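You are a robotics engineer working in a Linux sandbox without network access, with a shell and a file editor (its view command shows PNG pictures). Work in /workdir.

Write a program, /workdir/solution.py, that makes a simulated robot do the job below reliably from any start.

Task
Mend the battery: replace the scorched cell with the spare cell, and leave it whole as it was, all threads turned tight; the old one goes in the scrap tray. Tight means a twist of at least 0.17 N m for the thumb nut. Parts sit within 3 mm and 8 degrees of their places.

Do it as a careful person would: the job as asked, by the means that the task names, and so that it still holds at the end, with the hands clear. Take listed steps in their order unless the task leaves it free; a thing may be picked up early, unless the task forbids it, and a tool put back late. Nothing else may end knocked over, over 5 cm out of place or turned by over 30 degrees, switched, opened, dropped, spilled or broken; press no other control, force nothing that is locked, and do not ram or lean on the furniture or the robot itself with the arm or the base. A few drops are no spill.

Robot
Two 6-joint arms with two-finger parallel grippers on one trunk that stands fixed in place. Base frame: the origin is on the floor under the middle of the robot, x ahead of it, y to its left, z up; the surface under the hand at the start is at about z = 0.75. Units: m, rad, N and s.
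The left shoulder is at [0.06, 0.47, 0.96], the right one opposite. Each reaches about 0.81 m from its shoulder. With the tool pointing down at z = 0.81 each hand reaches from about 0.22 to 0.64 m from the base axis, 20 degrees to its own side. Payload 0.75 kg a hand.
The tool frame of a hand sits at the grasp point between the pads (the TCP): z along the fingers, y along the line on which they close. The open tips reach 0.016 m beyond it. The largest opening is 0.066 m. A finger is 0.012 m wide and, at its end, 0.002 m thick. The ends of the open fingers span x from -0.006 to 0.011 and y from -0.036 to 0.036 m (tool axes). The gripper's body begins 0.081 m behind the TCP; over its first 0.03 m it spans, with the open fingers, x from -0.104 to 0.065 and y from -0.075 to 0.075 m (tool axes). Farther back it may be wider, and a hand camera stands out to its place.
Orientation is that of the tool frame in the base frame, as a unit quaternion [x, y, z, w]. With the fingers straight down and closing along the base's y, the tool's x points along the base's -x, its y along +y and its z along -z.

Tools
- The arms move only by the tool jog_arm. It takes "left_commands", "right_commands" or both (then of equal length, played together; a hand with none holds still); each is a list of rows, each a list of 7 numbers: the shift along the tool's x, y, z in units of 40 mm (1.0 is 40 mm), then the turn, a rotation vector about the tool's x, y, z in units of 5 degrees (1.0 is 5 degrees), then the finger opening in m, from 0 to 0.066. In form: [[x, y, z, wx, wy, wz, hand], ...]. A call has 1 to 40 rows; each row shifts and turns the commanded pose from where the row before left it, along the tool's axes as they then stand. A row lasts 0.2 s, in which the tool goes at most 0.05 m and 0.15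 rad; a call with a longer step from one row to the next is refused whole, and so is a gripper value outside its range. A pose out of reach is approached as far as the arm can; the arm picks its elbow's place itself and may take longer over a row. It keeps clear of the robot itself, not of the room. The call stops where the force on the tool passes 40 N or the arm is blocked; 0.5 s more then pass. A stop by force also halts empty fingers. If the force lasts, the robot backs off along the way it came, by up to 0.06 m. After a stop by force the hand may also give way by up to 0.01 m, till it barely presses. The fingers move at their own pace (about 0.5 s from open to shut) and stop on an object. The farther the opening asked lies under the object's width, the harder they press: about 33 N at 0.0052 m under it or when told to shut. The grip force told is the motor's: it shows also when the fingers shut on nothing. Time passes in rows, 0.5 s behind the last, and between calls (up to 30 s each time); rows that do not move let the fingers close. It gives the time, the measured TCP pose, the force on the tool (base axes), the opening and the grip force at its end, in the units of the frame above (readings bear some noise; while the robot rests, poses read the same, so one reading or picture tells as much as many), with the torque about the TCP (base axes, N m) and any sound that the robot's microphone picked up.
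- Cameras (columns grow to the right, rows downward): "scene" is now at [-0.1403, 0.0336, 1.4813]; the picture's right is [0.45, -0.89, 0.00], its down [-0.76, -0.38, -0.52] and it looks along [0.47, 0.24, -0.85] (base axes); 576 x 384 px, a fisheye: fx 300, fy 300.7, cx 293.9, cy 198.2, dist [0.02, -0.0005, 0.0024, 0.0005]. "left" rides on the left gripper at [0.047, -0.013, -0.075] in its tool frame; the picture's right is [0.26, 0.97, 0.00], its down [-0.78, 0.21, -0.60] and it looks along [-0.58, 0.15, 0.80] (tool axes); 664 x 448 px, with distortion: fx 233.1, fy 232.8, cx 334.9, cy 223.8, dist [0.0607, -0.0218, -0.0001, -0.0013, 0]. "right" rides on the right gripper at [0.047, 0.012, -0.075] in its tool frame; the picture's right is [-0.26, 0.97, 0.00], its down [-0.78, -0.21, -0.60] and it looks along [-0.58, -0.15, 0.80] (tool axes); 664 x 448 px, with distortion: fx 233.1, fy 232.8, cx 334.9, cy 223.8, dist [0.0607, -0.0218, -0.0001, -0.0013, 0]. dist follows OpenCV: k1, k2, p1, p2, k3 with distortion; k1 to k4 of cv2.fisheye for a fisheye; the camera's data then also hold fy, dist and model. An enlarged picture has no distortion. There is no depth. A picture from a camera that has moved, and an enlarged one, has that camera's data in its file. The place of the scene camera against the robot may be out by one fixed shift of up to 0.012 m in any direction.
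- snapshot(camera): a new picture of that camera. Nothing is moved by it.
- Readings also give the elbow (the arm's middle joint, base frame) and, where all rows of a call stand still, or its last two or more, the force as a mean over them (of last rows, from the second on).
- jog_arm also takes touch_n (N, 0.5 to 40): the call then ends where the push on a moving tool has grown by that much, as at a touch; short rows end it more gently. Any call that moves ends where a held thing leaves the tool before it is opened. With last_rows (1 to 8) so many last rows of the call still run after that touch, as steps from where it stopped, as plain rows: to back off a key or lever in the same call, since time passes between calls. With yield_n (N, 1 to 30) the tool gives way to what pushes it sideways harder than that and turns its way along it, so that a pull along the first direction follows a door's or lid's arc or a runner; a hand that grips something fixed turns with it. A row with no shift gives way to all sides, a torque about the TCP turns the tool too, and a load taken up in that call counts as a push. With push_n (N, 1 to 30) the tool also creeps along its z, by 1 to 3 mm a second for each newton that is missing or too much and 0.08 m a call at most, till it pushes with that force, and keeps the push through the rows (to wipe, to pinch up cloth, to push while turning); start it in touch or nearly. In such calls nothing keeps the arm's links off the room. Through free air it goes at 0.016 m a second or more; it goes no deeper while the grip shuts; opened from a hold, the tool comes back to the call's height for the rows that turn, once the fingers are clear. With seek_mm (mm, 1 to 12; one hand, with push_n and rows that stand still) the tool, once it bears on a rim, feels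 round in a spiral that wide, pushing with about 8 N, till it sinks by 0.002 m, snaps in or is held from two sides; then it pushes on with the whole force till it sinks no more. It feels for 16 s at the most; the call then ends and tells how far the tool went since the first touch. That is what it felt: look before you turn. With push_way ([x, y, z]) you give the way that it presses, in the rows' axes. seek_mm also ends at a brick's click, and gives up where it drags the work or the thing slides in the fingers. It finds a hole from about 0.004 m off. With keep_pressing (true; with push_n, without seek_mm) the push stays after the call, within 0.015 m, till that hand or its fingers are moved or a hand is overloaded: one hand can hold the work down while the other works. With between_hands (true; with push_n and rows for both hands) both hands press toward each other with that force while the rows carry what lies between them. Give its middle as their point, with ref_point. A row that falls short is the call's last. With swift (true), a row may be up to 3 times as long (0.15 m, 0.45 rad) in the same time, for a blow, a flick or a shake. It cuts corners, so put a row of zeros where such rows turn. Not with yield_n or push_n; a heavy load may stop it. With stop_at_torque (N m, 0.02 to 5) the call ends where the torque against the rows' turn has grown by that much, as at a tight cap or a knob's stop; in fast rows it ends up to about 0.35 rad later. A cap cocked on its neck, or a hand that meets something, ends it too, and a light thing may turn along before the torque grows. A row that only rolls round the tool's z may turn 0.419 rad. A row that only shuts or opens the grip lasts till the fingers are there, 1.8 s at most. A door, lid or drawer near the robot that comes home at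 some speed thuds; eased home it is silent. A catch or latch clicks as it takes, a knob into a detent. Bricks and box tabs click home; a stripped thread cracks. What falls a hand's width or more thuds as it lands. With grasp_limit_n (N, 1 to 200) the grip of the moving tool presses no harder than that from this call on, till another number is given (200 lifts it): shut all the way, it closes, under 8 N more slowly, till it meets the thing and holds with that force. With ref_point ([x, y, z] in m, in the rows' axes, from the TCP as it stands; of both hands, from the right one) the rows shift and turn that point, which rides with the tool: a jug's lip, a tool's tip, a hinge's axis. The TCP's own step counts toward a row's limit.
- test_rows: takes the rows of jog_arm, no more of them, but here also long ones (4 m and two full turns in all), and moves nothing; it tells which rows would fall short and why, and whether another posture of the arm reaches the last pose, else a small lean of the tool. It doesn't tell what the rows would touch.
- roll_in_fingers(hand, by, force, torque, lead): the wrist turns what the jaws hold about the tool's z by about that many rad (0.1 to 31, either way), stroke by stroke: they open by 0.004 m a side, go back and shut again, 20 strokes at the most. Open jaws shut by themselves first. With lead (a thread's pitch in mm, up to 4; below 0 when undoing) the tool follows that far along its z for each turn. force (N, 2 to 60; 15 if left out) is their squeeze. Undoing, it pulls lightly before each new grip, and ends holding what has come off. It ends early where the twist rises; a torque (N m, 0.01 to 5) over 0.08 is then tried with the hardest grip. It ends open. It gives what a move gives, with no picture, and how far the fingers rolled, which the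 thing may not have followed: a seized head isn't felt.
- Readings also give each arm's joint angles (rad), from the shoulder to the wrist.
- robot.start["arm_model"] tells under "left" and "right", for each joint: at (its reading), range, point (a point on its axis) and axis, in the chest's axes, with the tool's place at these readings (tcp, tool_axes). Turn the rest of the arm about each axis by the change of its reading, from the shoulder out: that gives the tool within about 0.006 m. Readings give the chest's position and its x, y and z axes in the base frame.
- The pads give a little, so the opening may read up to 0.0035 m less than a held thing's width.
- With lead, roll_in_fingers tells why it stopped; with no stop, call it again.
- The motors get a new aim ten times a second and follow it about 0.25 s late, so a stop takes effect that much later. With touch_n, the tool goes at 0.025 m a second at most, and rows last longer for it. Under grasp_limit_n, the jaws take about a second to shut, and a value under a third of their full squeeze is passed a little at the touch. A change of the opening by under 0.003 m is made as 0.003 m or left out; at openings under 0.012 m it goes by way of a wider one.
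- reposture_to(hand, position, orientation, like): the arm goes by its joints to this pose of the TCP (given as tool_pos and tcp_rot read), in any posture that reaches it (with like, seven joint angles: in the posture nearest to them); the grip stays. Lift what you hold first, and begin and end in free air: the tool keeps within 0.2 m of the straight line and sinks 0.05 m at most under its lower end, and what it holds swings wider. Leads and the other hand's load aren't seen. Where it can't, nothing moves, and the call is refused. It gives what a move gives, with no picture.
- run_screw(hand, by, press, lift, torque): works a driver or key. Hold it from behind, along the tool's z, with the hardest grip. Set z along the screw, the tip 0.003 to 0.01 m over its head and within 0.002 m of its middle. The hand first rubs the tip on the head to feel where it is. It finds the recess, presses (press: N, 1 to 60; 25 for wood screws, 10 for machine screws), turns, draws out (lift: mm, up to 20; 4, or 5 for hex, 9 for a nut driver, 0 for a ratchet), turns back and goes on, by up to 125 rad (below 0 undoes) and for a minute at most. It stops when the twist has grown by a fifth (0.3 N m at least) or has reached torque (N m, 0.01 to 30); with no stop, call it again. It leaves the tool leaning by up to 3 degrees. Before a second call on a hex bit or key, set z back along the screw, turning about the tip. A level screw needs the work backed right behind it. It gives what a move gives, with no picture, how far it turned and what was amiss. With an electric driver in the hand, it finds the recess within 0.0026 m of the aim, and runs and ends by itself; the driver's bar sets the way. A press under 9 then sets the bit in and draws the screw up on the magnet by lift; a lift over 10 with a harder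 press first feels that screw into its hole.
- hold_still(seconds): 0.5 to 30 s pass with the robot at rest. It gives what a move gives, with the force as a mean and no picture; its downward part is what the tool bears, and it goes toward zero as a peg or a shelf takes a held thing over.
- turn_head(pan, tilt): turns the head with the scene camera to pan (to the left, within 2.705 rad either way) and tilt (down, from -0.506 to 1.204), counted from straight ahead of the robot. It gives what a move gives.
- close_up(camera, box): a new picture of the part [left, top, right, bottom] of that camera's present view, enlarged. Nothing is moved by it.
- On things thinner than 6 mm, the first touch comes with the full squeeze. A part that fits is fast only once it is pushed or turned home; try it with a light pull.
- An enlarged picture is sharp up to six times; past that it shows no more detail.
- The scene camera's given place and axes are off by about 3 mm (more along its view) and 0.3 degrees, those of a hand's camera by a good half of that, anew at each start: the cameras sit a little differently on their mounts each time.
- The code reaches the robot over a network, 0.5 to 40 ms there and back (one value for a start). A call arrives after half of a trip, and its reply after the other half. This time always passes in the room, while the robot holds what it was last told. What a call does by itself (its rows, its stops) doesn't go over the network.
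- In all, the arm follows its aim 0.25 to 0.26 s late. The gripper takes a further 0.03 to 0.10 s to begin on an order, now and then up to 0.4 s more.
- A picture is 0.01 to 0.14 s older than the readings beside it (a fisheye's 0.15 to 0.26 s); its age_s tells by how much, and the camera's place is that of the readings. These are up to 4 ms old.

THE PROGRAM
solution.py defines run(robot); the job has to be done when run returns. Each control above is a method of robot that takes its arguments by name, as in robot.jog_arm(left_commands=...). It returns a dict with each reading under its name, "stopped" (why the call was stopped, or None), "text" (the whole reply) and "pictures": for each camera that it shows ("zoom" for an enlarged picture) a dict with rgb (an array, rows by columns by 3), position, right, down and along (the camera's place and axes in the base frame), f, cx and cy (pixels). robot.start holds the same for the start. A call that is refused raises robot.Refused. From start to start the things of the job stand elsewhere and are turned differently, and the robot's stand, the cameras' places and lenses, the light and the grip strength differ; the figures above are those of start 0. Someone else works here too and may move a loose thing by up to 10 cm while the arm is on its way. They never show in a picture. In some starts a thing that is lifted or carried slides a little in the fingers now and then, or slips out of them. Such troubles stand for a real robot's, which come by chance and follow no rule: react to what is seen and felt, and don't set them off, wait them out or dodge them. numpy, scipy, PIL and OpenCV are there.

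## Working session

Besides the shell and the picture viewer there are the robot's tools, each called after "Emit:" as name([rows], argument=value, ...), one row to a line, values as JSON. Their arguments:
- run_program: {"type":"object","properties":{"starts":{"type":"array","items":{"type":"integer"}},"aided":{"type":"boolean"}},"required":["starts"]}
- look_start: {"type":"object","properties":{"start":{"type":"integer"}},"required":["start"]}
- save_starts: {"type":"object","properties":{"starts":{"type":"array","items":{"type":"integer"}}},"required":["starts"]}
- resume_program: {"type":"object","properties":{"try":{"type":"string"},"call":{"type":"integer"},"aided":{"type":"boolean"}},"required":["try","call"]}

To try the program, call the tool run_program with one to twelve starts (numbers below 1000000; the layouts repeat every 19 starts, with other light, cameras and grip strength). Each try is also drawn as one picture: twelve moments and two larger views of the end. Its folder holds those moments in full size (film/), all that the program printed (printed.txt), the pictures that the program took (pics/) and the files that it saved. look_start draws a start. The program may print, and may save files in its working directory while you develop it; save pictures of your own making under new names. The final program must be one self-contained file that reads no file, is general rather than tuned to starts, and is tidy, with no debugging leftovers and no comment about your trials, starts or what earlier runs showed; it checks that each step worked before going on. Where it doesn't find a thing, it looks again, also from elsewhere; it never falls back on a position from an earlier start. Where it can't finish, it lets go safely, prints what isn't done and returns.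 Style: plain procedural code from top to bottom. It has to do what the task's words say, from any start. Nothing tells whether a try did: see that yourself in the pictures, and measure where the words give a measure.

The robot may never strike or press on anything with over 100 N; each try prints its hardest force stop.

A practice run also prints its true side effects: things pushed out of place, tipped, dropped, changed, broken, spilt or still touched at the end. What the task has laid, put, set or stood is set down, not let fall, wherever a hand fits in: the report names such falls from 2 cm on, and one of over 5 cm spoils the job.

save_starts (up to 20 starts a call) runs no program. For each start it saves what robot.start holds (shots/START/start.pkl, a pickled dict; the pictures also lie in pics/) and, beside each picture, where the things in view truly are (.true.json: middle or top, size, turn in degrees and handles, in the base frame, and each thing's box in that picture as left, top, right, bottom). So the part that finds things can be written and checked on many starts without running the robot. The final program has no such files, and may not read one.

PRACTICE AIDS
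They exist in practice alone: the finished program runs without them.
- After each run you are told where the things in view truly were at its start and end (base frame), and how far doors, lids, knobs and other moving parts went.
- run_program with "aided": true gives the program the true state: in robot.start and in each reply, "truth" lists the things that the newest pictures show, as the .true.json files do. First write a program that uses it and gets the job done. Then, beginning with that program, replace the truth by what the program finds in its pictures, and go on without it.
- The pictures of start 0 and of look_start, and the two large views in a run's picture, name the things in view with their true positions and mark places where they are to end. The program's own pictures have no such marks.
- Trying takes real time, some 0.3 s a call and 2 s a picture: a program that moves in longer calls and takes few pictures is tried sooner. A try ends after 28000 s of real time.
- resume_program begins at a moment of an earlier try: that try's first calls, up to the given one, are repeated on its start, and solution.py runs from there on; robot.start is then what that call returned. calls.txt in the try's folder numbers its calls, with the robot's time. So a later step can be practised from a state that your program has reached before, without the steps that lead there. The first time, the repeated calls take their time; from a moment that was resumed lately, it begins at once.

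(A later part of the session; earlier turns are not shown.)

```bash
cd /workdir; ls; wc -l src/*.py dev/*; cat src/a_base.py src/b_shapes.py
```

```text
dev
pics
runs
shots
solution.py
src
start0
    101 src/a_base.py
     65 src/b_shapes.py
    216 src/c_fit.py
    137 src/d_arm.py
    107 src/e_room.py
    156 src/f_see.py
    164 src/g_survey.py
     92 src/h_plan.py
     98 src/i_handle.py
     63 src/j_nuts.py
      0 dev/__pycache__
    113 dev/arm.py
      5 dev/build.py
    846 dev/core.py
    125 dev/dbg.py
     68 dev/dims.py
     23 dev/errfit.py
    120 dev/ex.py
     47 dev/fing.py
     28 dev/fr.py
      3 dev/lg.sh
    121 dev/lib.py
      8 dev/ov.py
     17 dev/q.py
     62 dev/t1.py
    301 dev/vis.py
   3086 total
"""Mends the battery pack: swaps its scorched cell for the spare one and closes the pack again.

The program keeps a model of the things (WORLD) and lays it over the pictures, edge on edge.
That tells where each thing is, and where a hand truly is, which its readings only roughly do.
"""
import cv2
import numpy as np
from scipy.spatial.transform import Rotation

A = np.array
MM = 0.001
DEG = np.pi / 180
UP = A([0.0, 0.0, 1.0])

WORLD = {}  # name -> pose "T", "shape" and, if it rides on another thing or a hand, "on"
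ARMS = {}  # side -> commanded pose and opening, and what is known of that arm's errors
NOW = {}  # the robot and its latest readings


class Mishap(Exception):
    """A step did not go as planned, so the things have to be looked at anew."""


# ---------------------------------------------------------------- poses

def unit(v):
    return v / np.maximum(np.linalg.norm(v, axis=-1, keepdims=True), 1e-12)


def turn(vector):
    return Rotation.from_rotvec(np.asarray(vector, float)).as_matrix()


def turn_of(R):
    return Rotation.from_matrix(R).as_rotvec()


def about_y(angle):
    return A([[np.cos(angle), 0, np.sin(angle)], [0, 1, 0], [-np.sin(angle), 0, np.cos(angle)]])


def about_z(angle):
    return A([[np.cos(angle), -np.sin(angle), 0], [np.sin(angle), np.cos(angle), 0], [0, 0, 1]])


def pose(p=(0, 0, 0), R=np.eye(3)):
    T = np.eye(4)
    T[:3, :3], T[:3, 3] = R, p
    return T


NOWHERE = pose([0, 0, 9])


def inv(T):
    return pose(-T[:3, :3].T @ T[:3, 3], T[:3, :3].T)


def carry(T, X):
    return np.asarray(X, float) @ T[:3, :3].T + T[:3, 3]


def nudge(T, d):
    """T shifted by d[:3] and turned about its own origin by d[3:], both in base axes."""
    return pose(T[:3, 3] + d[:3], turn(d[3:]) @ T[:3, :3])


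def between(T0, T1):
    return np.r_[T1[:3, 3] - T0[:3, 3], turn_of(T1[:3, :3] @ T0[:3, :3].T)]


def above(T, height):
    return pose(T[:3, 3] + height * UP, T[:3, :3])


def heading(v):
    return np.arctan2(v[1], v[0])


def at(name):
    return WORLD[name]["T"]


def family(name):
    """The thing and all that it rides on."""
    return [name] + (family(WORLD[name]["on"]) if WORLD[name].get("on") else [])


def riders(name):
    return [other for other in WORLD if name in family(other)]


def place(name, T):
    """Gives a thing a new pose in the model, and takes along what rides on it."""
    shift = T @ inv(at(name))
    for other in riders(name):
        moved = shift @ at(other)
        u, _, v = np.linalg.svd(moved[:3, :3])
        WORLD[other]["T"] = pose(moved[:3, 3], u @ v)


# ---------------------------------------------------------------- shapes of the things (mm)

def prism(colour, hx, hy, z0, z1, r=0.0, x=0.0, y=0.0, edges="tbs"):
    """An upright block with rounded corners. edges: whether its top, bottom and sides are sought."""
    steps = 8 if r >= 3 else 4 if r else 0
    ring = []
    for k, (sx, sy) in enumerate([(1, 1), (-1, 1), (-1, -1), (1, -1)]):
        for a in np.linspace(0, np.pi / 2, steps + 1) + k * np.pi / 2:
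            ring.append([x + sx * (hx - r) + r * np.cos(a), y + sy * (hy - r) + r * np.sin(a)])
    ring = A(ring) * MM
    ring = ring[np.linalg.norm(np.roll(ring, -1, 0) - ring, axis=1) > 1e-6]
    side = np.roll(ring, -1, 0) - ring
    length = np.linalg.norm(side, axis=1)
    along = np.c_[unit(side), np.zeros(len(ring))]
    normals = np.r_[np.cross(along, UP), [UP, -UP]]
    ends = np.cumsum(length)
    count = int(ends[-1] / np.clip(ends[-1] / 48, 1 * MM, 4 * MM))
    way = (np.arange(count) + 0.5) * ends[-1] / count
    k = np.searchsorted(ends, way)
    rim = ring[k] + along[k, :2] * (way - ends[k] + length[k])[:, None]
    levels = [z for z, name in ((z1, "t"), (z0, "b")) if name in edges]
    return dict(colour=colour, ring=ring, normals=normals, z=(z0 * MM, z1 * MM), r=r * MM, sides="s" in edges,
                limits=np.r_[np.sum(normals[:-2, :2] * ring, 1), z1 * MM, -z0 * MM],
                middle=A([x, y, (z0 + z1) / 2]) * MM, half=A([hx, hy, (z1 - z0) / 2]) * MM,
                points=np.concatenate([np.zeros((0, 3))] + [np.c_[rim, np.full(count, z * MM)] for z in levels]),
                tangents=np.tile(along[k], (len(levels), 1)))


def disc(colour, r, z0, z1, x=0.0, y=0.0, edges="tbs"):
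    return prism(colour, r, r, z0, z1, r, x, y, edges)


TABLE_TOP, MAT_TOP = 0.75, 0.756
SLOTS = (57, 19, -19, -57)
POSTS = (88, -88)
CELLS = ("first cell", "second cell", "third cell", "fourth cell")
NUTS = {"nut on the red post": POSTS[0], "nut on the black post": POSTS[1]}
SLOT_FLOOR, SLOT_TOP, POST_TOP, COVER_TOP, STUD_TOP = 10, 37.9, 75, 85, 91
CELL_LENGTH, CELL_RADIUS = 65, 9

MAT = [prism("teal", 74.8, 199.8, -6, 0, 2), disc("black", 14, 0, 14, -10, 165),
       disc("hole", 10, 14, 14.05, -10, 165, edges="")]
HOLDER = [prism("any", 41.4, 109.4, 0, 7.7), prism("blue", 20, 97.9, 7.7, SLOT_TOP, 3, edges="ts"),
          disc("red", 6.9, SLOT_TOP, POST_TOP, y=POSTS[0]), disc("black", 6.9, SLOT_TOP, POST_TOP, y=POSTS[1])]
HOLDER += [disc("hole", 3, POST_TOP, STUD_TOP, y=y, edges="") for y in POSTS]
HOLDER += [prism(("red", "black")[k % 2], 0.05, 15, 18, 33.8, x=-20.05, y=y) for k, y in enumerate(SLOTS)]
BOARD = [prism("green", 15, 98, 0, 2), prism("yellow", 7.9, 12.7, 2, 22.1)]
BOARD += [disc("black", 2.6, 22.1, 22.15, y=y, edges="t") for y in (6, -6)]
BOARD += [prism(colour, 7, 1.25, 22.1, 22.15, y=y, edges="t") for colour, y in (("red", 11.6), ("black", -11.6))]
COVER = [prism("blue", 21.9, 100.8, 0.2, 7.9, 4), prism("black", 9.5, 14.6, 7.9, 7.95, edges="t")]
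NUT = [disc("black", 8.5, 0, 4), disc("black", 12.36, 4, 12.9)]
TRAY = [prism("red", 62, 42, 0, 4, 6, edges="")]
TRAY += [prism("red", 58, 1.5, 4, 28, y=y, edges="t") for y in (43.5, -43.5)]
TRAY += [prism("red", 1.5, 38, 4, 28, x=x, edges="t") for x in (63.5, -63.5)]
TRAY += [disc("hole", 6, 4, 28, x, y, edges="") for x in (59, -59) for y in (39, -39)]
# What the hands keep out of, seen from the mat: the leaflet beyond its end and the bench gear behind it.
SURROUNDINGS = [prism("any", 160, 250, -6, 270, x=10, y=-465), prism("any", 150, 700, -6, 90, x=350)]


def cell_shape(colour):
    """A cell about its middle, with its plus end towards z."""
    return [disc(colour, CELL_RADIUS, -32.4, 26.2), disc("red", CELL_RADIUS, 26.2, 31.7),
            disc("any", 8.5, -32.5, -32.4, edges=""), disc("hole", 5, 31.7, 32.5, edges="")]

wc: dev/__pycache__: Is a directory
```

```bash
cd /workdir; cat src/c_fit.py src/d_arm.py
```

```text
# ---------------------------------------------------------------- laying the model over a picture

COLOURS = ["any", "blue", "teal", "green", "yellow", "red", "black", "white"]


def ramp(v, low, high):
    return np.clip((v - low) / (high - low), 0, 1)


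def colour_maps(rgb):
    """How much each pixel looks like each of COLOURS, from 0 to 1."""
    hue, sat, val = cv2.split(cv2.cvtColor(rgb / np.float32(255), cv2.COLOR_RGB2HSV))
    sat = sat * val / (val + 0.04)

    def near(middle, full, none):
        return ramp(np.abs((hue - middle + 180) % 360 - 180), none, full)

    return np.stack([0 * hue,
                     near(217, 16, 28) * ramp(sat, 0.35, 0.55),
                     near(167, 13, 22) * ramp(sat, 0.17, 0.28),
                     near(126, 22, 34) * ramp(sat, 0.25, 0.4),
                     near(52, 12, 22) * ramp(sat, 0.4, 0.6),
                     near(2, 14, 26) * ramp(sat, 0.3, 0.5) * ramp(val, 0.12, 0.22),
                     ramp(val, 0.42, 0.3) * ramp(sat * val, 0.13, 0.07),
                     ramp(val, 0.35, 0.5) * ramp(sat, 0.3, 0.18)], -1)


def pixels(view, C):
    """Pixels of points given in the camera's frame."""
    depth = np.maximum(C[..., 2], 1e-4)
    x, y = C[..., 0] / depth, C[..., 1] / depth
    r2 = x * x + y * y
    if view.get("model") == "fisheye":
        r = np.sqrt(r2) + 1e-12
        a = np.arctan(r)
        s = a * (1 + sum(k * a ** (2 * i + 2) for i, k in enumerate(view["dist"]))) / r
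        x, y = x * s, y * s
    elif view.get("model") == "radial":
        k1, k2, p1, p2, k3 = view["dist"]
        r2 = np.minimum(r2, 3.3)
        s = 1 + k1 * r2 + k2 * r2 ** 2 + k3 * r2 ** 3
        x, y = x * s + 2 * p1 * x * y + p2 * (r2 + 2 * x * x), y * s + p1 * (r2 + 2 * y * y) + 2 * p2 * x * y
    return np.stack([view["f"] * x + view["cx"], view.get("fy", view["f"]) * y + view["cy"]], -1)


def camera_pose(view):
    return at(view["node"]) @ view["mount"]


def project(view, X):
    return pixels(view, carry(inv(camera_pose(view)), X))


def cast(names, eye, rays):
    """What the rays meet first: its distance, its colour and its number among all pieces."""
    depth = np.full(len(rays), 9.0)
    colour = np.zeros(len(rays), int)
    which = np.full(len(rays), -1)
    number = -1
    for name in names:
        back = inv(at(name))
        o, d = carry(back, eye), rays @ back[:3, :3].T
        for piece in WORLD[name]["shape"]:
            number += 1
            to = piece["middle"] - o
            near = np.flatnonzero(to @ to - (d @ to) ** 2 < piece["half"] @ piece["half"])
            slope = d[near] @ piece["normals"].T + 1e-12
            s = (piece["limits"] - piece["normals"] @ o) / slope
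            first = np.where(slope < 0, s, -9).max(1)
            hit = (first < np.where(slope > 0, s, 9).min(1)) & (first > 0) & (first < depth[near])
            depth[near[hit]] = first[hit]
            colour[near[hit]] = COLOURS.index(piece["colour"]) if piece["colour"] in COLOURS else -1
            which[near[hit]] = number
    return depth, colour, which


def edge_points(view, used, margin=2.5):
    """Points on the edges of the used things that this view should show, with the colours beside them."""
    names = [n for n in WORLD if WORLD[n].get("shape")]
    C = camera_pose(view)
    eye = C[:3, 3]
    X, along, owner, own = [np.zeros((0, 3))], [np.zeros((0, 3))], [], []
    number = -1
    for name in names:
        T = at(name)
        o = carry(inv(T), eye)
        for piece in WORLD[name]["shape"]:
            number += 1
            if name not in used:
                continue
            points, tangents = piece["points"], piece["tangents"]
            if piece["sides"]:
                facing = piece["normals"][:-2] @ o > piece["limits"][:-2]
                z0, z1 = piece["z"]
                count = max(2, int((z1 - z0) / (2 * MM)))
                heights = z0 + (np.arange(count) + 0.5) * (z1 - z0) / count
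                for corner in piece["ring"][facing != np.roll(facing, 1)]:
                    points = np.r_[points, np.c_[np.tile(corner, (count, 1)), heights]]
                    tangents = np.r_[tangents, np.tile(UP, (count, 1))]
            X.append(carry(T, points))
            along.append(tangents @ T[:3, :3].T)
            owner += [name] * len(points)
            own += [number] * len(points)
    X, along, owner, own = np.concatenate(X), np.concatenate(along), A(owner), A(own)
    local = carry(inv(C), X)
    u = pixels(view, local)
    height, width = view["rgb"].shape[:2]
    keep = (local[:, 2] > 0.01) & (u.min(1) > 4) & (u[:, 0] < width - 5) & (u[:, 1] < height - 5)
    keep &= np.linalg.norm(np.cross(unit(X - eye), along), axis=1) > 0.2
    if "free" in view:
        keep[keep] = view["free"][u[keep, 1].astype(int), u[keep, 0].astype(int)] > 0
    X, along, owner, own, u = X[keep], along[keep], owner[keep], own[keep], u[keep]
    far = np.linalg.norm(X - eye, axis=1)
    across = unit(np.cross(X - eye, along))
    scale = np.linalg.norm(project(view, X + 1e-4 * across) - u, axis=1) / 1e-4
    rays = np.concatenate([unit(X + across * (k / scale)[:, None] - eye) for k in (-margin, -0.4, 0.4, margin)])
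    depth, colour, which = (v.reshape(4, -1) for v in cast(names, eye, rays))
    keep = (colour[0] == colour[1]) & (colour[2] == colour[3]) & (colour[1] != colour[2]) & (colour.min(0) >= 0)
    keep &= ((which[1] == own) | (which[2] == own)) & (np.maximum(depth[1], depth[2]) > far - 2 * MM)
    keep &= (which[1] == own) | (depth[1] > far - 2 * MM)
    keep &= (which[2] == own) | (depth[2] > far - 2 * MM)
    return dict(X=X[keep], along=along[keep], across=across[keep], owner=owner[keep], own=own[keep],
                before=colour[1, keep], after=colour[2, keep], grain=np.maximum(1, scale[keep] * 0.3 * MM))


def find_edges(view, marks, reach):
    """Looks for each edge point within reach pixels across its edge; gives the lines found."""
    X = marks["X"]
    u = project(view, X)
    t = unit(project(view, X + 1e-4 * marks["along"]) - u)
    n = np.c_[-t[:, 1], t[:, 0]]
    n *= np.sign(np.sum(n * (project(view, X + 1e-4 * marks["across"]) - u), 1))[:, None]
    steps = np.arange(-reach - 4, reach + 5)
    grid = (u[:, None] + steps[None, :, None] * n[:, None]).astype(np.float32)
    if not len(X):
        return dict(marks, u=u, n=n, found=np.zeros(0, bool))
    strip = sum(cv2.remap(view["rgb"], grid + np.float32(k * t[:, None]), None, cv2.INTER_LINEAR,
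                          borderMode=cv2.BORDER_REPLICATE) for k in (-1, 0, 1)) / 3
    maps = colour_maps(strip)
    rows = np.arange(len(X))
    lead = maps[rows, :, marks["before"]] - maps[rows, :, marks["after"]]
    lead /= ((marks["before"] > 0).astype(float) + (marks["after"] > 0))[:, None]
    size = 2 * reach + 1
    score = (sum(lead[:, k:k + size] for k in (1, 2, 3)) - sum(lead[:, k:k + size] for k in (5, 6, 7))) / 3
    best = np.argmax(score - 0.25 * np.abs(steps[4:-4]) / max(reach, 4), 1)
    found = score[rows, best] > 0.5
    for _ in range(2):
        part = strip[rows[:, None], best[:, None] + np.arange(1, 8)]
        first, last = part[:, :2].mean(1), part[:, -2:].mean(1)
        contrast = np.sum((last - first) ** 2, 1) + 1e-6
        share = np.sum((part[:, 1:-1] - first[:, None]) * (last - first)[:, None], 2) / contrast[:, None]
        fine = np.clip(2.5 - share.sum(1), -2, 2)
        shift = best - reach + fine
        best = np.clip(np.round(best + fine).astype(int), 0, size - 1)
    return dict(marks, u=u + shift[:, None] * n, n=n, found=found & (contrast > 15 ** 2))


def slopes(view, lines, free):
    """How far each edge point misses its line, in grains, and how that changes as the free things move."""
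    X = np.zeros((len(lines["owner"]), 3))
    for name in set(lines["owner"]):
        mine = lines["owner"] == name
        X[mine] = carry(at(name), lines["local"][mine])
    u, n = project(view, X), lines["n"] / lines["grain"][:, None]
    miss = np.sum((u - lines["u"]) * n, 1)
    g = np.stack([np.sum((project(view, X + 1e-5 * e) - u) * n, 1) / 1e-5 for e in np.eye(3)], 1)
    J = np.zeros((len(X), 6 * len(free)))
    for k, name in enumerate(free):
        sign = np.isin(lines["owner"], riders(name)) - float(name in family(view["node"]))
        J[:, 6 * k:6 * k + 6] = sign[:, None] * np.c_[g, np.cross(X - at(name)[:3, 3], g)]
    return miss, J


def fit(views, used, free, reaches=(12, 6, 3, 3)):
    """Moves the free things till the edges of the used ones lie where the views show them.

    free gives each one's spread: three in mm and three in degrees, in the axes of what carries it.
    Gives, for each used thing, how many of its edge points were found in place and how many were sought."""
    def carrier(name):
        return at(WORLD[name]["on"]) if WORLD[name].get("on") else np.eye(4)

    first = {name: inv(carrier(name)) @ at(name) for name in free}
    for reach in reaches:
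        every = []
        for view in views:
            lines = find_edges(view, edge_points(view, used), reach)
            lines["local"] = np.zeros_like(lines["X"])
            for name in set(lines["owner"]):
                mine = lines["owner"] == name
                lines["local"][mine] = carry(inv(at(name)), lines["X"][mine])
            every.append(lines)
        for width in np.geomspace(reach, max(reach / 5, 0.7), 5):
            H, b = np.zeros((6 * len(free),) * 2), np.zeros(6 * len(free))
            for view, lines in zip(views, every):
                lines["miss"], J = slopes(view, lines, free)
                w = lines["found"] / (1 + (lines["miss"] / width) ** 2) ** 2 / max(1, width) ** 2
                H += J.T @ (J * w[:, None])
                b -= J.T @ (w * lines["miss"])
            for k, (name, spread) in enumerate(free.items()):
                T0 = carrier(name) @ first[name]
                axes = np.kron(np.eye(2), carrier(name)[:3, :3])
                W = axes @ np.diag((A(spread) * np.repeat([MM, DEG], 3)) ** -2.0) @ axes.T
                H[6 * k:6 * k + 6, 6 * k:6 * k + 6] += W
                b[6 * k:6 * k + 6] -= W @ between(T0, at(name))
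            step = np.linalg.solve(H, b).reshape(-1, 6)
            for name, d in sorted(zip(free, step), key=lambda item: -len(family(item[0]))):
                place(name, nudge(at(name), d))
    tally = {}
    for name in used:
        good = sum(np.sum((l["owner"] == name) & l["found"] & (np.abs(l["miss"]) < 1.2)) for l in every)
        tally[name] = (int(good), int(sum(np.sum(l["owner"] == name) for l in every)))
    for view, lines in zip(views, every):
        view["lines"] = lines
    return tally


# ---------------------------------------------------------------- the arms

SIDES = ("right", "left")
OTHER = {"right": "left", "left": "right"}
SHOULDER = {"left": A([0.06, 0.47, 0.96]), "right": A([0.06, -0.47, 0.96])}
UPPER_ARM, FOREARM, HAND = 0.30594, 0.3, 0.1997
LOWEST = A([-120, -40, 34, -125, 16, -169]) * DEG
HIGHEST = A([120, 76, 150, 125, 119, 169]) * DEG
OPEN = 0.066
YAWS = np.arange(-180, 180, 15) * DEG


def tool(point, yaw, tilt=0.0, pad=(0, 0, 0)):
    """The hand over a point, with pad (mm, its own axes) on it. It leans towards yaw, its camera's far side."""
    R = about_z(yaw) @ about_y(np.pi + tilt)
    return pose(point - R @ pad * MM, R)


def forward(side, q):
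    upper = about_z(q[0]) @ about_y(q[1])
    fore = upper @ about_y(q[2])
    R = fore @ about_z(q[3]) @ about_y(q[4]) @ about_z(q[5])
    return pose(SHOULDER[side] + UPPER_ARM * upper[:, 2] + FOREARM * fore[:, 2] + HAND * R[:, 2], R)


def joints(side, T):
    w = T[:3, 3] - HAND * T[:3, 2] - SHOULDER[side]
    elbow = np.arccos(np.clip((w @ w - UPPER_ARM ** 2 - FOREARM ** 2) / (2 * UPPER_ARM * FOREARM), -1, 1))
    lean = np.arctan2(np.hypot(*w[:2]), w[2]) - np.arctan2(np.sin(elbow), UPPER_ARM / FOREARM + np.cos(elbow))
    M = (about_z(heading(w)) @ about_y(lean + elbow)).T @ T[:3, :3]
    return A([heading(w), lean, elbow, heading(M[:, 2]), np.arccos(min(M[2, 2], 1)), np.arctan2(M[2, 1], -M[2, 0])])


def joints_for(side, T):
    """The joint readings at which the hand truly is at T."""
    return joints(side, nudge(T, -ARMS[side]["error"]))


def in_reach(side, T):
    q = joints_for(side, T)
    return np.all((LOWEST < q) & (q < HIGHEST))


def reading(side):
    return pose(NOW[side + "_tool_pos"], Rotation.from_quat(NOW[side + "_tcp_rot"]).as_matrix())


def note(reply):
    NOW.update(reply)
    for side in SIDES:
        place(side, nudge(reading(side), ARMS[side]["error"]))


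def lag(side, q, way):
    """How far each joint stays from its command while it turns in the given way: sag and friction."""
    out = UPPER_ARM * np.sin(q[1]) + FOREARM * np.sin(q[1] + q[2])
    friction = A([0.13, 0.35 + 1.75 * out, 0.3, 0.1, 0.17, 0.1])
    return ARMS[side]["bias"] + (A([0, 3 * out - 0.85, 0, 0, 0, 0]) - way * friction) * DEG


def play(side, rows, **options):
    """Plays rows and one at rest. Tells whether they ran to their end."""
    rows = [[*map(float, row), float(ARMS[side]["gap"])] for row in rows + [np.zeros(6)]]
    for first in range(0, len(rows), 40):
        note(NOW["robot"].jog_arm(**{side + "_commands": rows[first:first + 40]}, **options))
        if NOW["stopped"]:
            ARMS[side]["aim"] = reading(side)
            return False
    return True


def rows_to(side, q, way):
    """The rows that bring the joints to q when they turn in the given way."""
    T0, T = ARMS[side]["aim"], forward(side, q - lag(side, q, way))
    ARMS[side]["aim"] = T
    shift, spin = T[:3, 3] - T0[:3, 3], turn_of(T0[:3, :3].T @ T[:3, :3])
    count = int(max(np.linalg.norm(shift) / 0.048, np.linalg.norm(spin) / 0.147)) + 1
    return [np.r_[shift @ T0[:3, :3] @ turn(spin * k / count) / 0.04, spin / (5 * DEG)] / count for k in range(count)]


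def line(side, q0, q1, pace):
    """Joint angles along the straight line from q0 to q1, the wrist rolling within its range."""
    T0, T1 = forward(side, q0), forward(side, q1)
    shift, spin = T1[:3, 3] - T0[:3, 3], np.cross(T0[:3, 2], T1[:3, 2])
    spin = unit(spin) * np.arctan2(np.linalg.norm(spin), T0[:3, 2] @ T1[:3, 2])
    count = int(max(np.linalg.norm(shift) / pace, np.hypot(np.linalg.norm(spin), q1[5] - q0[5]) / 0.125)) + 1
    return [np.r_[joints(side, pose(T0[:3, 3] + s * shift, turn(s * spin) @ T0[:3, :3]))[:5],
                  q0[5] + s * (q1[5] - q0[5])] for s in np.arange(1, count + 1) / count]


def path(side, goals, pace):
    steps = [joints(side, reading(side))]
    for goal in goals:
        steps += line(side, steps[-1], joints_for(side, goal), pace)
    return steps


def move(side, *goals, pace=0.025, touching=False, **options):
    """Takes the hand through the goals, making up for the joints' lag, which it learns in free air."""
    steps = path(side, goals, pace)
    rows, way = [], np.zeros(6)
    for before, q in zip(steps, steps[1:]):
        way = np.clip(way + (q - before) / (0.1 * DEG), -1, 1)
        rows += rows_to(side, q, way)
    done = play(side, rows, **options)
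    if done and not touching:
        ARMS[side]["bias"] += np.clip(0.6 * (joints(side, reading(side)) - steps[-1]), -0.5 * DEG, 0.5 * DEG)
    return done


def settle(side, T, across=0.7, along=1.5, tries=6):
    """Moves to T till the hand is within so many mm of it, across and along the upright."""
    for _ in range(tries):
        miss = between(at(side), T)
        if np.hypot(*miss[:2]) < across * MM and abs(miss[2]) < along * MM and np.linalg.norm(miss[3:]) < 0.8 * DEG:
            break
        move(side, T, pace=0.01)


def rest(side):
    """Takes the strain off the joints, so that they stay where they are."""
    play(side, rows_to(side, joints(side, reading(side)), 0))


def roll(side, angle, step=0.41, **options):
    """Rolls the hand, which points down, about itself: anticlockwise from above."""
    count = int(abs(angle) / step) + 1
    ARMS[side]["aim"] = ARMS[side]["aim"] @ pose(R=about_z(-angle))
    return play(side, [A([0, 0, 0, 0, 0, -angle / count / (5 * DEG)])] * count, **options)


def grip(side, gap):
    ARMS[side]["gap"] = gap
    play(side, [])
    return NOW[side + "_finger_gap"]
```

```bash
cd /workdir; cat src/e_room.py src/f_see.py
```

```text
# ---------------------------------------------------------------- keeping clear

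# Cross sections (z, x from, x to, y from, y to) in mm: a finger from its inner face, and the parts of the body.
FINGER = [(16, -3, 10, 0, 3), (-8, -10, 15, 0, 13), (-25, -16, 25, 0, 22), (-45, -20, 31, 0, 27), (-81, -20, 25, 0, 27)]
BODY = [[(-81, -35, 35, -75, 75), (-112, -35, 35, -75, 75)], [(-81, -104, 65, -28, 28), (-140, -104, 40, -28, 28)],
        [(-63, 35, 60, -25, 25), (-81, 35, 60, -25, 25)], [(-112, -40, 40, -40, 40), (-230, -40, 40, -40, 40)]]


def skin(sections, spacing):
    """Points on the surface through these cross sections."""
    points = []
    for first, last in zip(A(sections, float), A(sections[1:], float)):
        for z, x0, x1, y0, y1 in np.linspace(first, last, int(abs(last[0] - first[0]) / spacing) + 2):
            xs, ys = (np.linspace(a, b, int((b - a) / spacing) + 2) for a, b in ((x0, x1), (y0, y1)))
            points += [(x, y, z) for x in xs for y in ys if z == sections[0][0] or x in (x0, x1) or y in (y0, y1)]
    return A(points) * MM


FINGER_SKIN = skin(FINGER, 9)
BODY_SKIN = np.concatenate([skin(part, 18) for part in BODY])


def fingers(gap):
    one = FINGER_SKIN + [0, gap / 2, 0]
    return np.r_[one, one * [1, -1, 1]]


def outline(name):
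    """Points on a thing and on what rides on it, in its own frame."""
    points = [np.zeros((0, 3))]
    for other in riders(name):
        for piece in WORLD[other].get("shape", []):
            rim = piece["points"][::2, :2]
            heights = np.linspace(*piece["z"], int(piece["half"][2] / (5 * MM)) + 2)
            points += [carry(inv(at(name)) @ at(other), np.c_[rim, np.full(len(rim), z)]) for z in heights]
    return np.concatenate(points)


def distance(X, skip=()):
    """How near each point comes to the things that stand about, but for those to skip."""
    nearest = np.full(len(X), 1.0)
    low, high = X.min(0), X.max(0)
    for name, thing in WORLD.items():
        if name in skip or family(name)[-1] in SIDES:
            continue
        for piece in thing.get("shape", []) + thing.get("solid", []):
            middle = carry(thing["T"], piece["middle"])
            if piece["half"].min() < 0.1 * MM or \
                    np.linalg.norm(middle - np.clip(middle, low, high)) > np.linalg.norm(piece["half"]) + 0.03:
                continue
            out = np.abs((X - middle) @ thing["T"][:3, :3]) - piece["half"]
            flat = np.linalg.norm(np.maximum(out[:, :2] + piece["r"], 0), axis=1) - piece["r"]
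            nearest = np.minimum(nearest, np.hypot(np.maximum(flat, 0), np.maximum(out[:, 2], 0)))
    return nearest


def room(X, skip=()):
    return min(distance(X, skip).min(), X[:, 2].min() - TABLE_TOP)


def fits(side, T, gap, skip=()):
    """Whether the hand reaches T and has room there, the things to skip aside."""
    return (in_reach(side, T) and joints_for(side, above(T, 0.04))[2] > 22 * DEG
            and room(carry(T, BODY_SKIN), skip) > 0.012 and room(carry(above(T, 0.003), fingers(gap)), skip) > 0.004)


def strain(side, T):
    """How awkward a pose is for an arm: a leaning hand, a stretched elbow, a straight or twisted wrist."""
    q = joints_for(side, T)
    if not np.all((LOWEST < q) & (q < HIGHEST)):
        return np.inf
    return (np.arccos(min(-T[2, 2], 1)) / (30 * DEG) + max(0, 55 - q[2] / DEG) / 15 + max(0, 30 - q[4] / DEG) / 15
            + (q[3] ** 2 + q[5] ** 2) / 6)


def travel(side, goal):
    """Takes the hand up, over and down to the goal, no higher than it and its load need."""
    X = np.r_[BODY_SKIN, fingers(NOW[side + "_finger_gap"]), fingers(ARMS[side]["gap"]), outline(side)]
    for height in np.arange(0, 0.32, 0.02):
        level = min(at(side)[2, 3], goal[2, 3]) + height
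        tops = [pose([*T[:2, 3], max(level, T[2, 3])], T[:3, :3]) for T in (at(side), goal)]
        tops = [drawn_in(side, T) for T in tops]
        steps = line(side, joints_for(side, tops[0]), joints_for(side, tops[1]), 0.015)
        if all(room(carry(nudge(forward(side, q), ARMS[side]["error"]), X)) > 0.018 for q in steps):
            if not move(side, tops[0], tops[0], tops[1], tops[1], goal):
                raise Mishap(f"the {side} arm was stopped on its way: {NOW['stopped']}")
            return
    raise RuntimeError(f"the {side} hand has no free way")


def drawn_in(side, T):
    """T, brought towards the shoulder if the arm would be stretched out there."""
    while joints_for(side, T)[2] < 22 * DEG:
        T = pose(T[:3, 3] + 0.005 * unit((SHOULDER[side] - T[:3, 3]) * [1, 1, 0]), T[:3, :3])
    return T


def parked(side, swing=35 * DEG):
    yaw = swing if side == "right" else -swing
    return tool(SHOULDER[side] + about_z(yaw) @ [0.24, 0, 0.13], yaw)


def park(side):
    if np.linalg.norm(at(side)[:3, 3] - parked(side)[:3, 3]) > 0.03:
        travel(side, parked(side))


# ---------------------------------------------------------------- looking

# Corners of a finger's rubber face (mm, from its inner side), and the edges between them that show clearly.
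FINGER_CORNERS = A([[8.63, 0.6, 16.91], [-1.3, 0.22, 15.95], [-17.34, 4.46, -30], [13.6, 11.61, -8]])
FINGER_EDGES = [(0, 1, 0.15, 0.85, 8), (1, 2, 0.05, 0.95, 20), (0, 3, 0.1, 0.95, 20)]

# How far a pose may be off: three spreads in mm and three in degrees.
ON_A_SURFACE = [5, 5, 0.01, 0.01, 0.01, 5]
IN_THE_PACK = [0.3, 0.3, 1, 0.3, 0.3, 0.3]
IN_HAND = [2, 0.3, 2, 1.5, 4, 1.5]
HAND_SPREAD = [6, 6, 6, 3, 3, 3]
SCENE_SPREAD = [0.01, 0.01, 8, 0.2, 0.2, 0.01]
FAR, NEAR, CLOSE = (32, 24, 12, 6, 3, 3), (14, 7, 3, 3), (6, 3, 3)

PLAN_STEP = 0.002
PLAN = np.stack(np.meshgrid(np.arange(0.1, 0.8, PLAN_STEP), np.arange(-0.55, 0.65, PLAN_STEP), indexing="ij"), -1)


def white_balance(rgb):
    light = rgb.reshape(-1, 3)[::7] + 1.0
    grey = light[(light.min(1) > 0.72 * light.max(1)) & (light.max(1) > 110) & (light.max(1) < 245)]
    if len(grey) < 200:
        return np.ones(3, np.float32)
    return np.float32([1.03, 1, 0.97] / np.median(grey / grey.mean(1, keepdims=True), 0))


def beside_fingers(view, gap):
    """The part of a hand camera's picture that its fingers leave free."""
    free = np.ones(view["rgb"].shape[:2], np.uint8)
    for sign in (-1, 1):
        for pair in zip(FINGER, FINGER[1:]):
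            X = (skin(pair, 9) + [0, gap / 2 - 0.5 * MM, 1.5 * MM]) * [1, sign, 1]
            C = carry(inv(view["mount"]), X)
            u = np.clip(pixels(view, C[C[:, 2] > 0.005]), -20000, 20000)
            cv2.fillConvexPoly(free, cv2.convexHull(u.astype(np.int32)), 0)
    return free


def true_mount(view, gap):
    """Where a hand camera sits on its hand, from where it shows the fingers' edges."""
    X, along = [], []
    for sign in (1, -1):
        corners = (FINGER_CORNERS * MM + [0, gap / 2, 0]) * [1, sign, 1]
        for a, b, first, last, count in FINGER_EDGES:
            X += [corners[a] + s * (corners[b] - corners[a]) for s in np.linspace(first, last, count)]
            along += [unit(corners[b] - corners[a])] * count
    X, along = A(X), A(along)
    inside = np.c_[np.full(len(X), 0.003), np.sign(X[:, 1]) * (gap / 2 + 0.004), np.full(len(X), -0.005)]
    across = unit(np.cross(X - view["mount"][:3, 3], along))
    across *= np.sign(np.sum(across * (X - inside), 1))[:, None]
    marks = dict(X=X, local=X, along=along, across=across, owner=np.full(len(X), "fingers"),
                 before=np.full(len(X), COLOURS.index("black")), after=np.zeros(len(X), int), grain=np.ones(len(X)))
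    WORLD.update(lens=dict(T=view["mount"]), fingers=dict(T=pose()))
    loose = dict(view, node="lens", mount=pose())
    W = np.diag(np.repeat([1.5 * MM, 0.15 * DEG], 3) ** -2.0)
    for reach in (14, 8, 3, 3):
        lines = find_edges(loose, marks, reach)
        for width in np.geomspace(reach, 0.4, 6):
            miss, J = slopes(loose, lines, ["lens"])
            w = 4 * lines["found"] / (1 + (miss / width) ** 2) ** 2
            pull = J.T @ (w * miss) + W @ between(view["mount"], at("lens"))
            place("lens", nudge(at("lens"), -np.linalg.solve(J.T @ (J * w[:, None]) + W, pull)))
    del WORLD["fingers"]
    return WORLD.pop("lens")["T"]


def as_view(camera, view):
    axes = Rotation.from_matrix(A([view["right"], view["down"], view["along"]], float).T).as_matrix()
    gain = NOW.setdefault(camera + " balance", white_balance(view["rgb"]))
    view = dict(view, node=camera, rgb=view["rgb"] * gain)
    if camera == "scene":
        WORLD.setdefault("scene", dict(T=pose(view["position"])))
        return dict(view, mount=pose(R=axes))
    arm, gap = ARMS[camera], NOW[camera + "_finger_gap"]
    if arm["mount"] is None:
        arm["mount"] = true_mount(dict(view, mount=inv(reading(camera)) @ pose(view["position"], axes)), gap)
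    view["mount"] = arm["mount"]
    view["free"] = beside_fingers(view, gap)
    return view


def picture(camera):
    NOW[camera + " view"] = as_view(camera, NOW["robot"].snapshot(camera=camera)["pictures"][camera])
    return NOW[camera + " view"]


def close_up(camera, X, half):
    """An enlarged picture round the point X, of at least so many metres each way."""
    view = NOW[camera + " view"]
    height, width = view["rgb"].shape[:2]
    ways = camera_pose(view)[:3, :2].T * half
    size = np.abs(project(view, X + ways) - project(view, X - ways)).max() / 2
    size = np.clip(size, 32, height / 2 - 1) * A([1 if camera == "scene" else width / height, 1])
    middle = np.clip(project(view, X), size, [width, height] - size)
    box = [int(b) for b in (*(middle - size), *(middle + size))]
    return as_view(camera, NOW["robot"].close_up(camera=camera, box=box)["pictures"]["zoom"])


def things():
    return [name for name in WORLD if WORLD[name].get("shape")]


def shown(count, least=12):
    """Whether enough of a thing's edges were found where the model has them."""
    return count[0] >= max(least, 0.6 * count[1])


def look(side, free=None, zoom=(), reaches=NEAR):
    """Corrects the hand's pose, and those of the free things, by its camera. zoom: points and sizes to enlarge."""
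    views = [picture(side)]
    free = {side: HAND_SPREAD, **(free or {})}
    tally = fit(views, things(), free, reaches)
    if zoom:
        views += [close_up(side, X, half) for X, half in zoom]
        tally = fit(views, things(), free, (8, 4, 3))
    ARMS[side]["error"] = between(reading(side), at(side))
    return tally


def from_above(view, z):
    """The picture laid on the plan of the table at the height z, and the points of that plan."""
    X = np.dstack([PLAN, np.full(PLAN.shape[:2], z)])
    return cv2.remap(view["rgb"], np.float32(project(view, X)), None, cv2.INTER_LINEAR, borderValue=(-1, -1, -1)), X


def patches(view, colour, z, areas, but=()):
    """Middles and directions of the patches of a colour that no known thing explains, the largest first."""
    rgb, X = from_above(view, z)
    mask = (colour_maps(np.maximum(rgb, 0))[..., COLOURS.index(colour)] > 0.5) & (rgb[..., 0] >= 0)
    eye = camera_pose(view)[:3, 3]
    known = cast([name for name in things() if name not in but], eye, unit(X[mask] - eye))[1]
    mask[mask] = known != COLOURS.index(colour)
    mask = cv2.morphologyEx(np.uint8(mask), cv2.MORPH_OPEN, np.ones((2, 2)), anchor=(0, 0))
    count, labels = cv2.connectedComponents(cv2.dilate(mask, np.ones((3, 3))))
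    found = []
    for k in range(1, count):
        points = PLAN[(labels == k) & (mask > 0)]
        area = len(points) * PLAN_STEP ** 2 / MM ** 2
        if areas[0] < area < areas[1]:
            middle, size, angle = cv2.minAreaRect(np.float32(points))
            found.append((area, A([*middle, z]), angle * DEG + (size[0] < size[1]) * np.pi / 2))
    return [item[1:] for item in sorted(found, key=lambda item: -item[0])]


def best_guess(views, name, guesses, spread, reaches=FAR):
    """Tries the guessed poses of a thing on the pictures and keeps the best. Tells whether that one is shown."""
    results = [(-np.inf, at(name), (0, 0))]
    for T in guesses:
        place(name, T)
        count = np.sum(list(fit(views, riders(name), {name: spread}, reaches).values()), 0)
        results.append((3 * count[0] - 2 * count[1], at(name), count))
    _, T, count = max(results, key=lambda result: result[0])
    place(name, T if shown(count) else NOWHERE)
    return shown(count)
```

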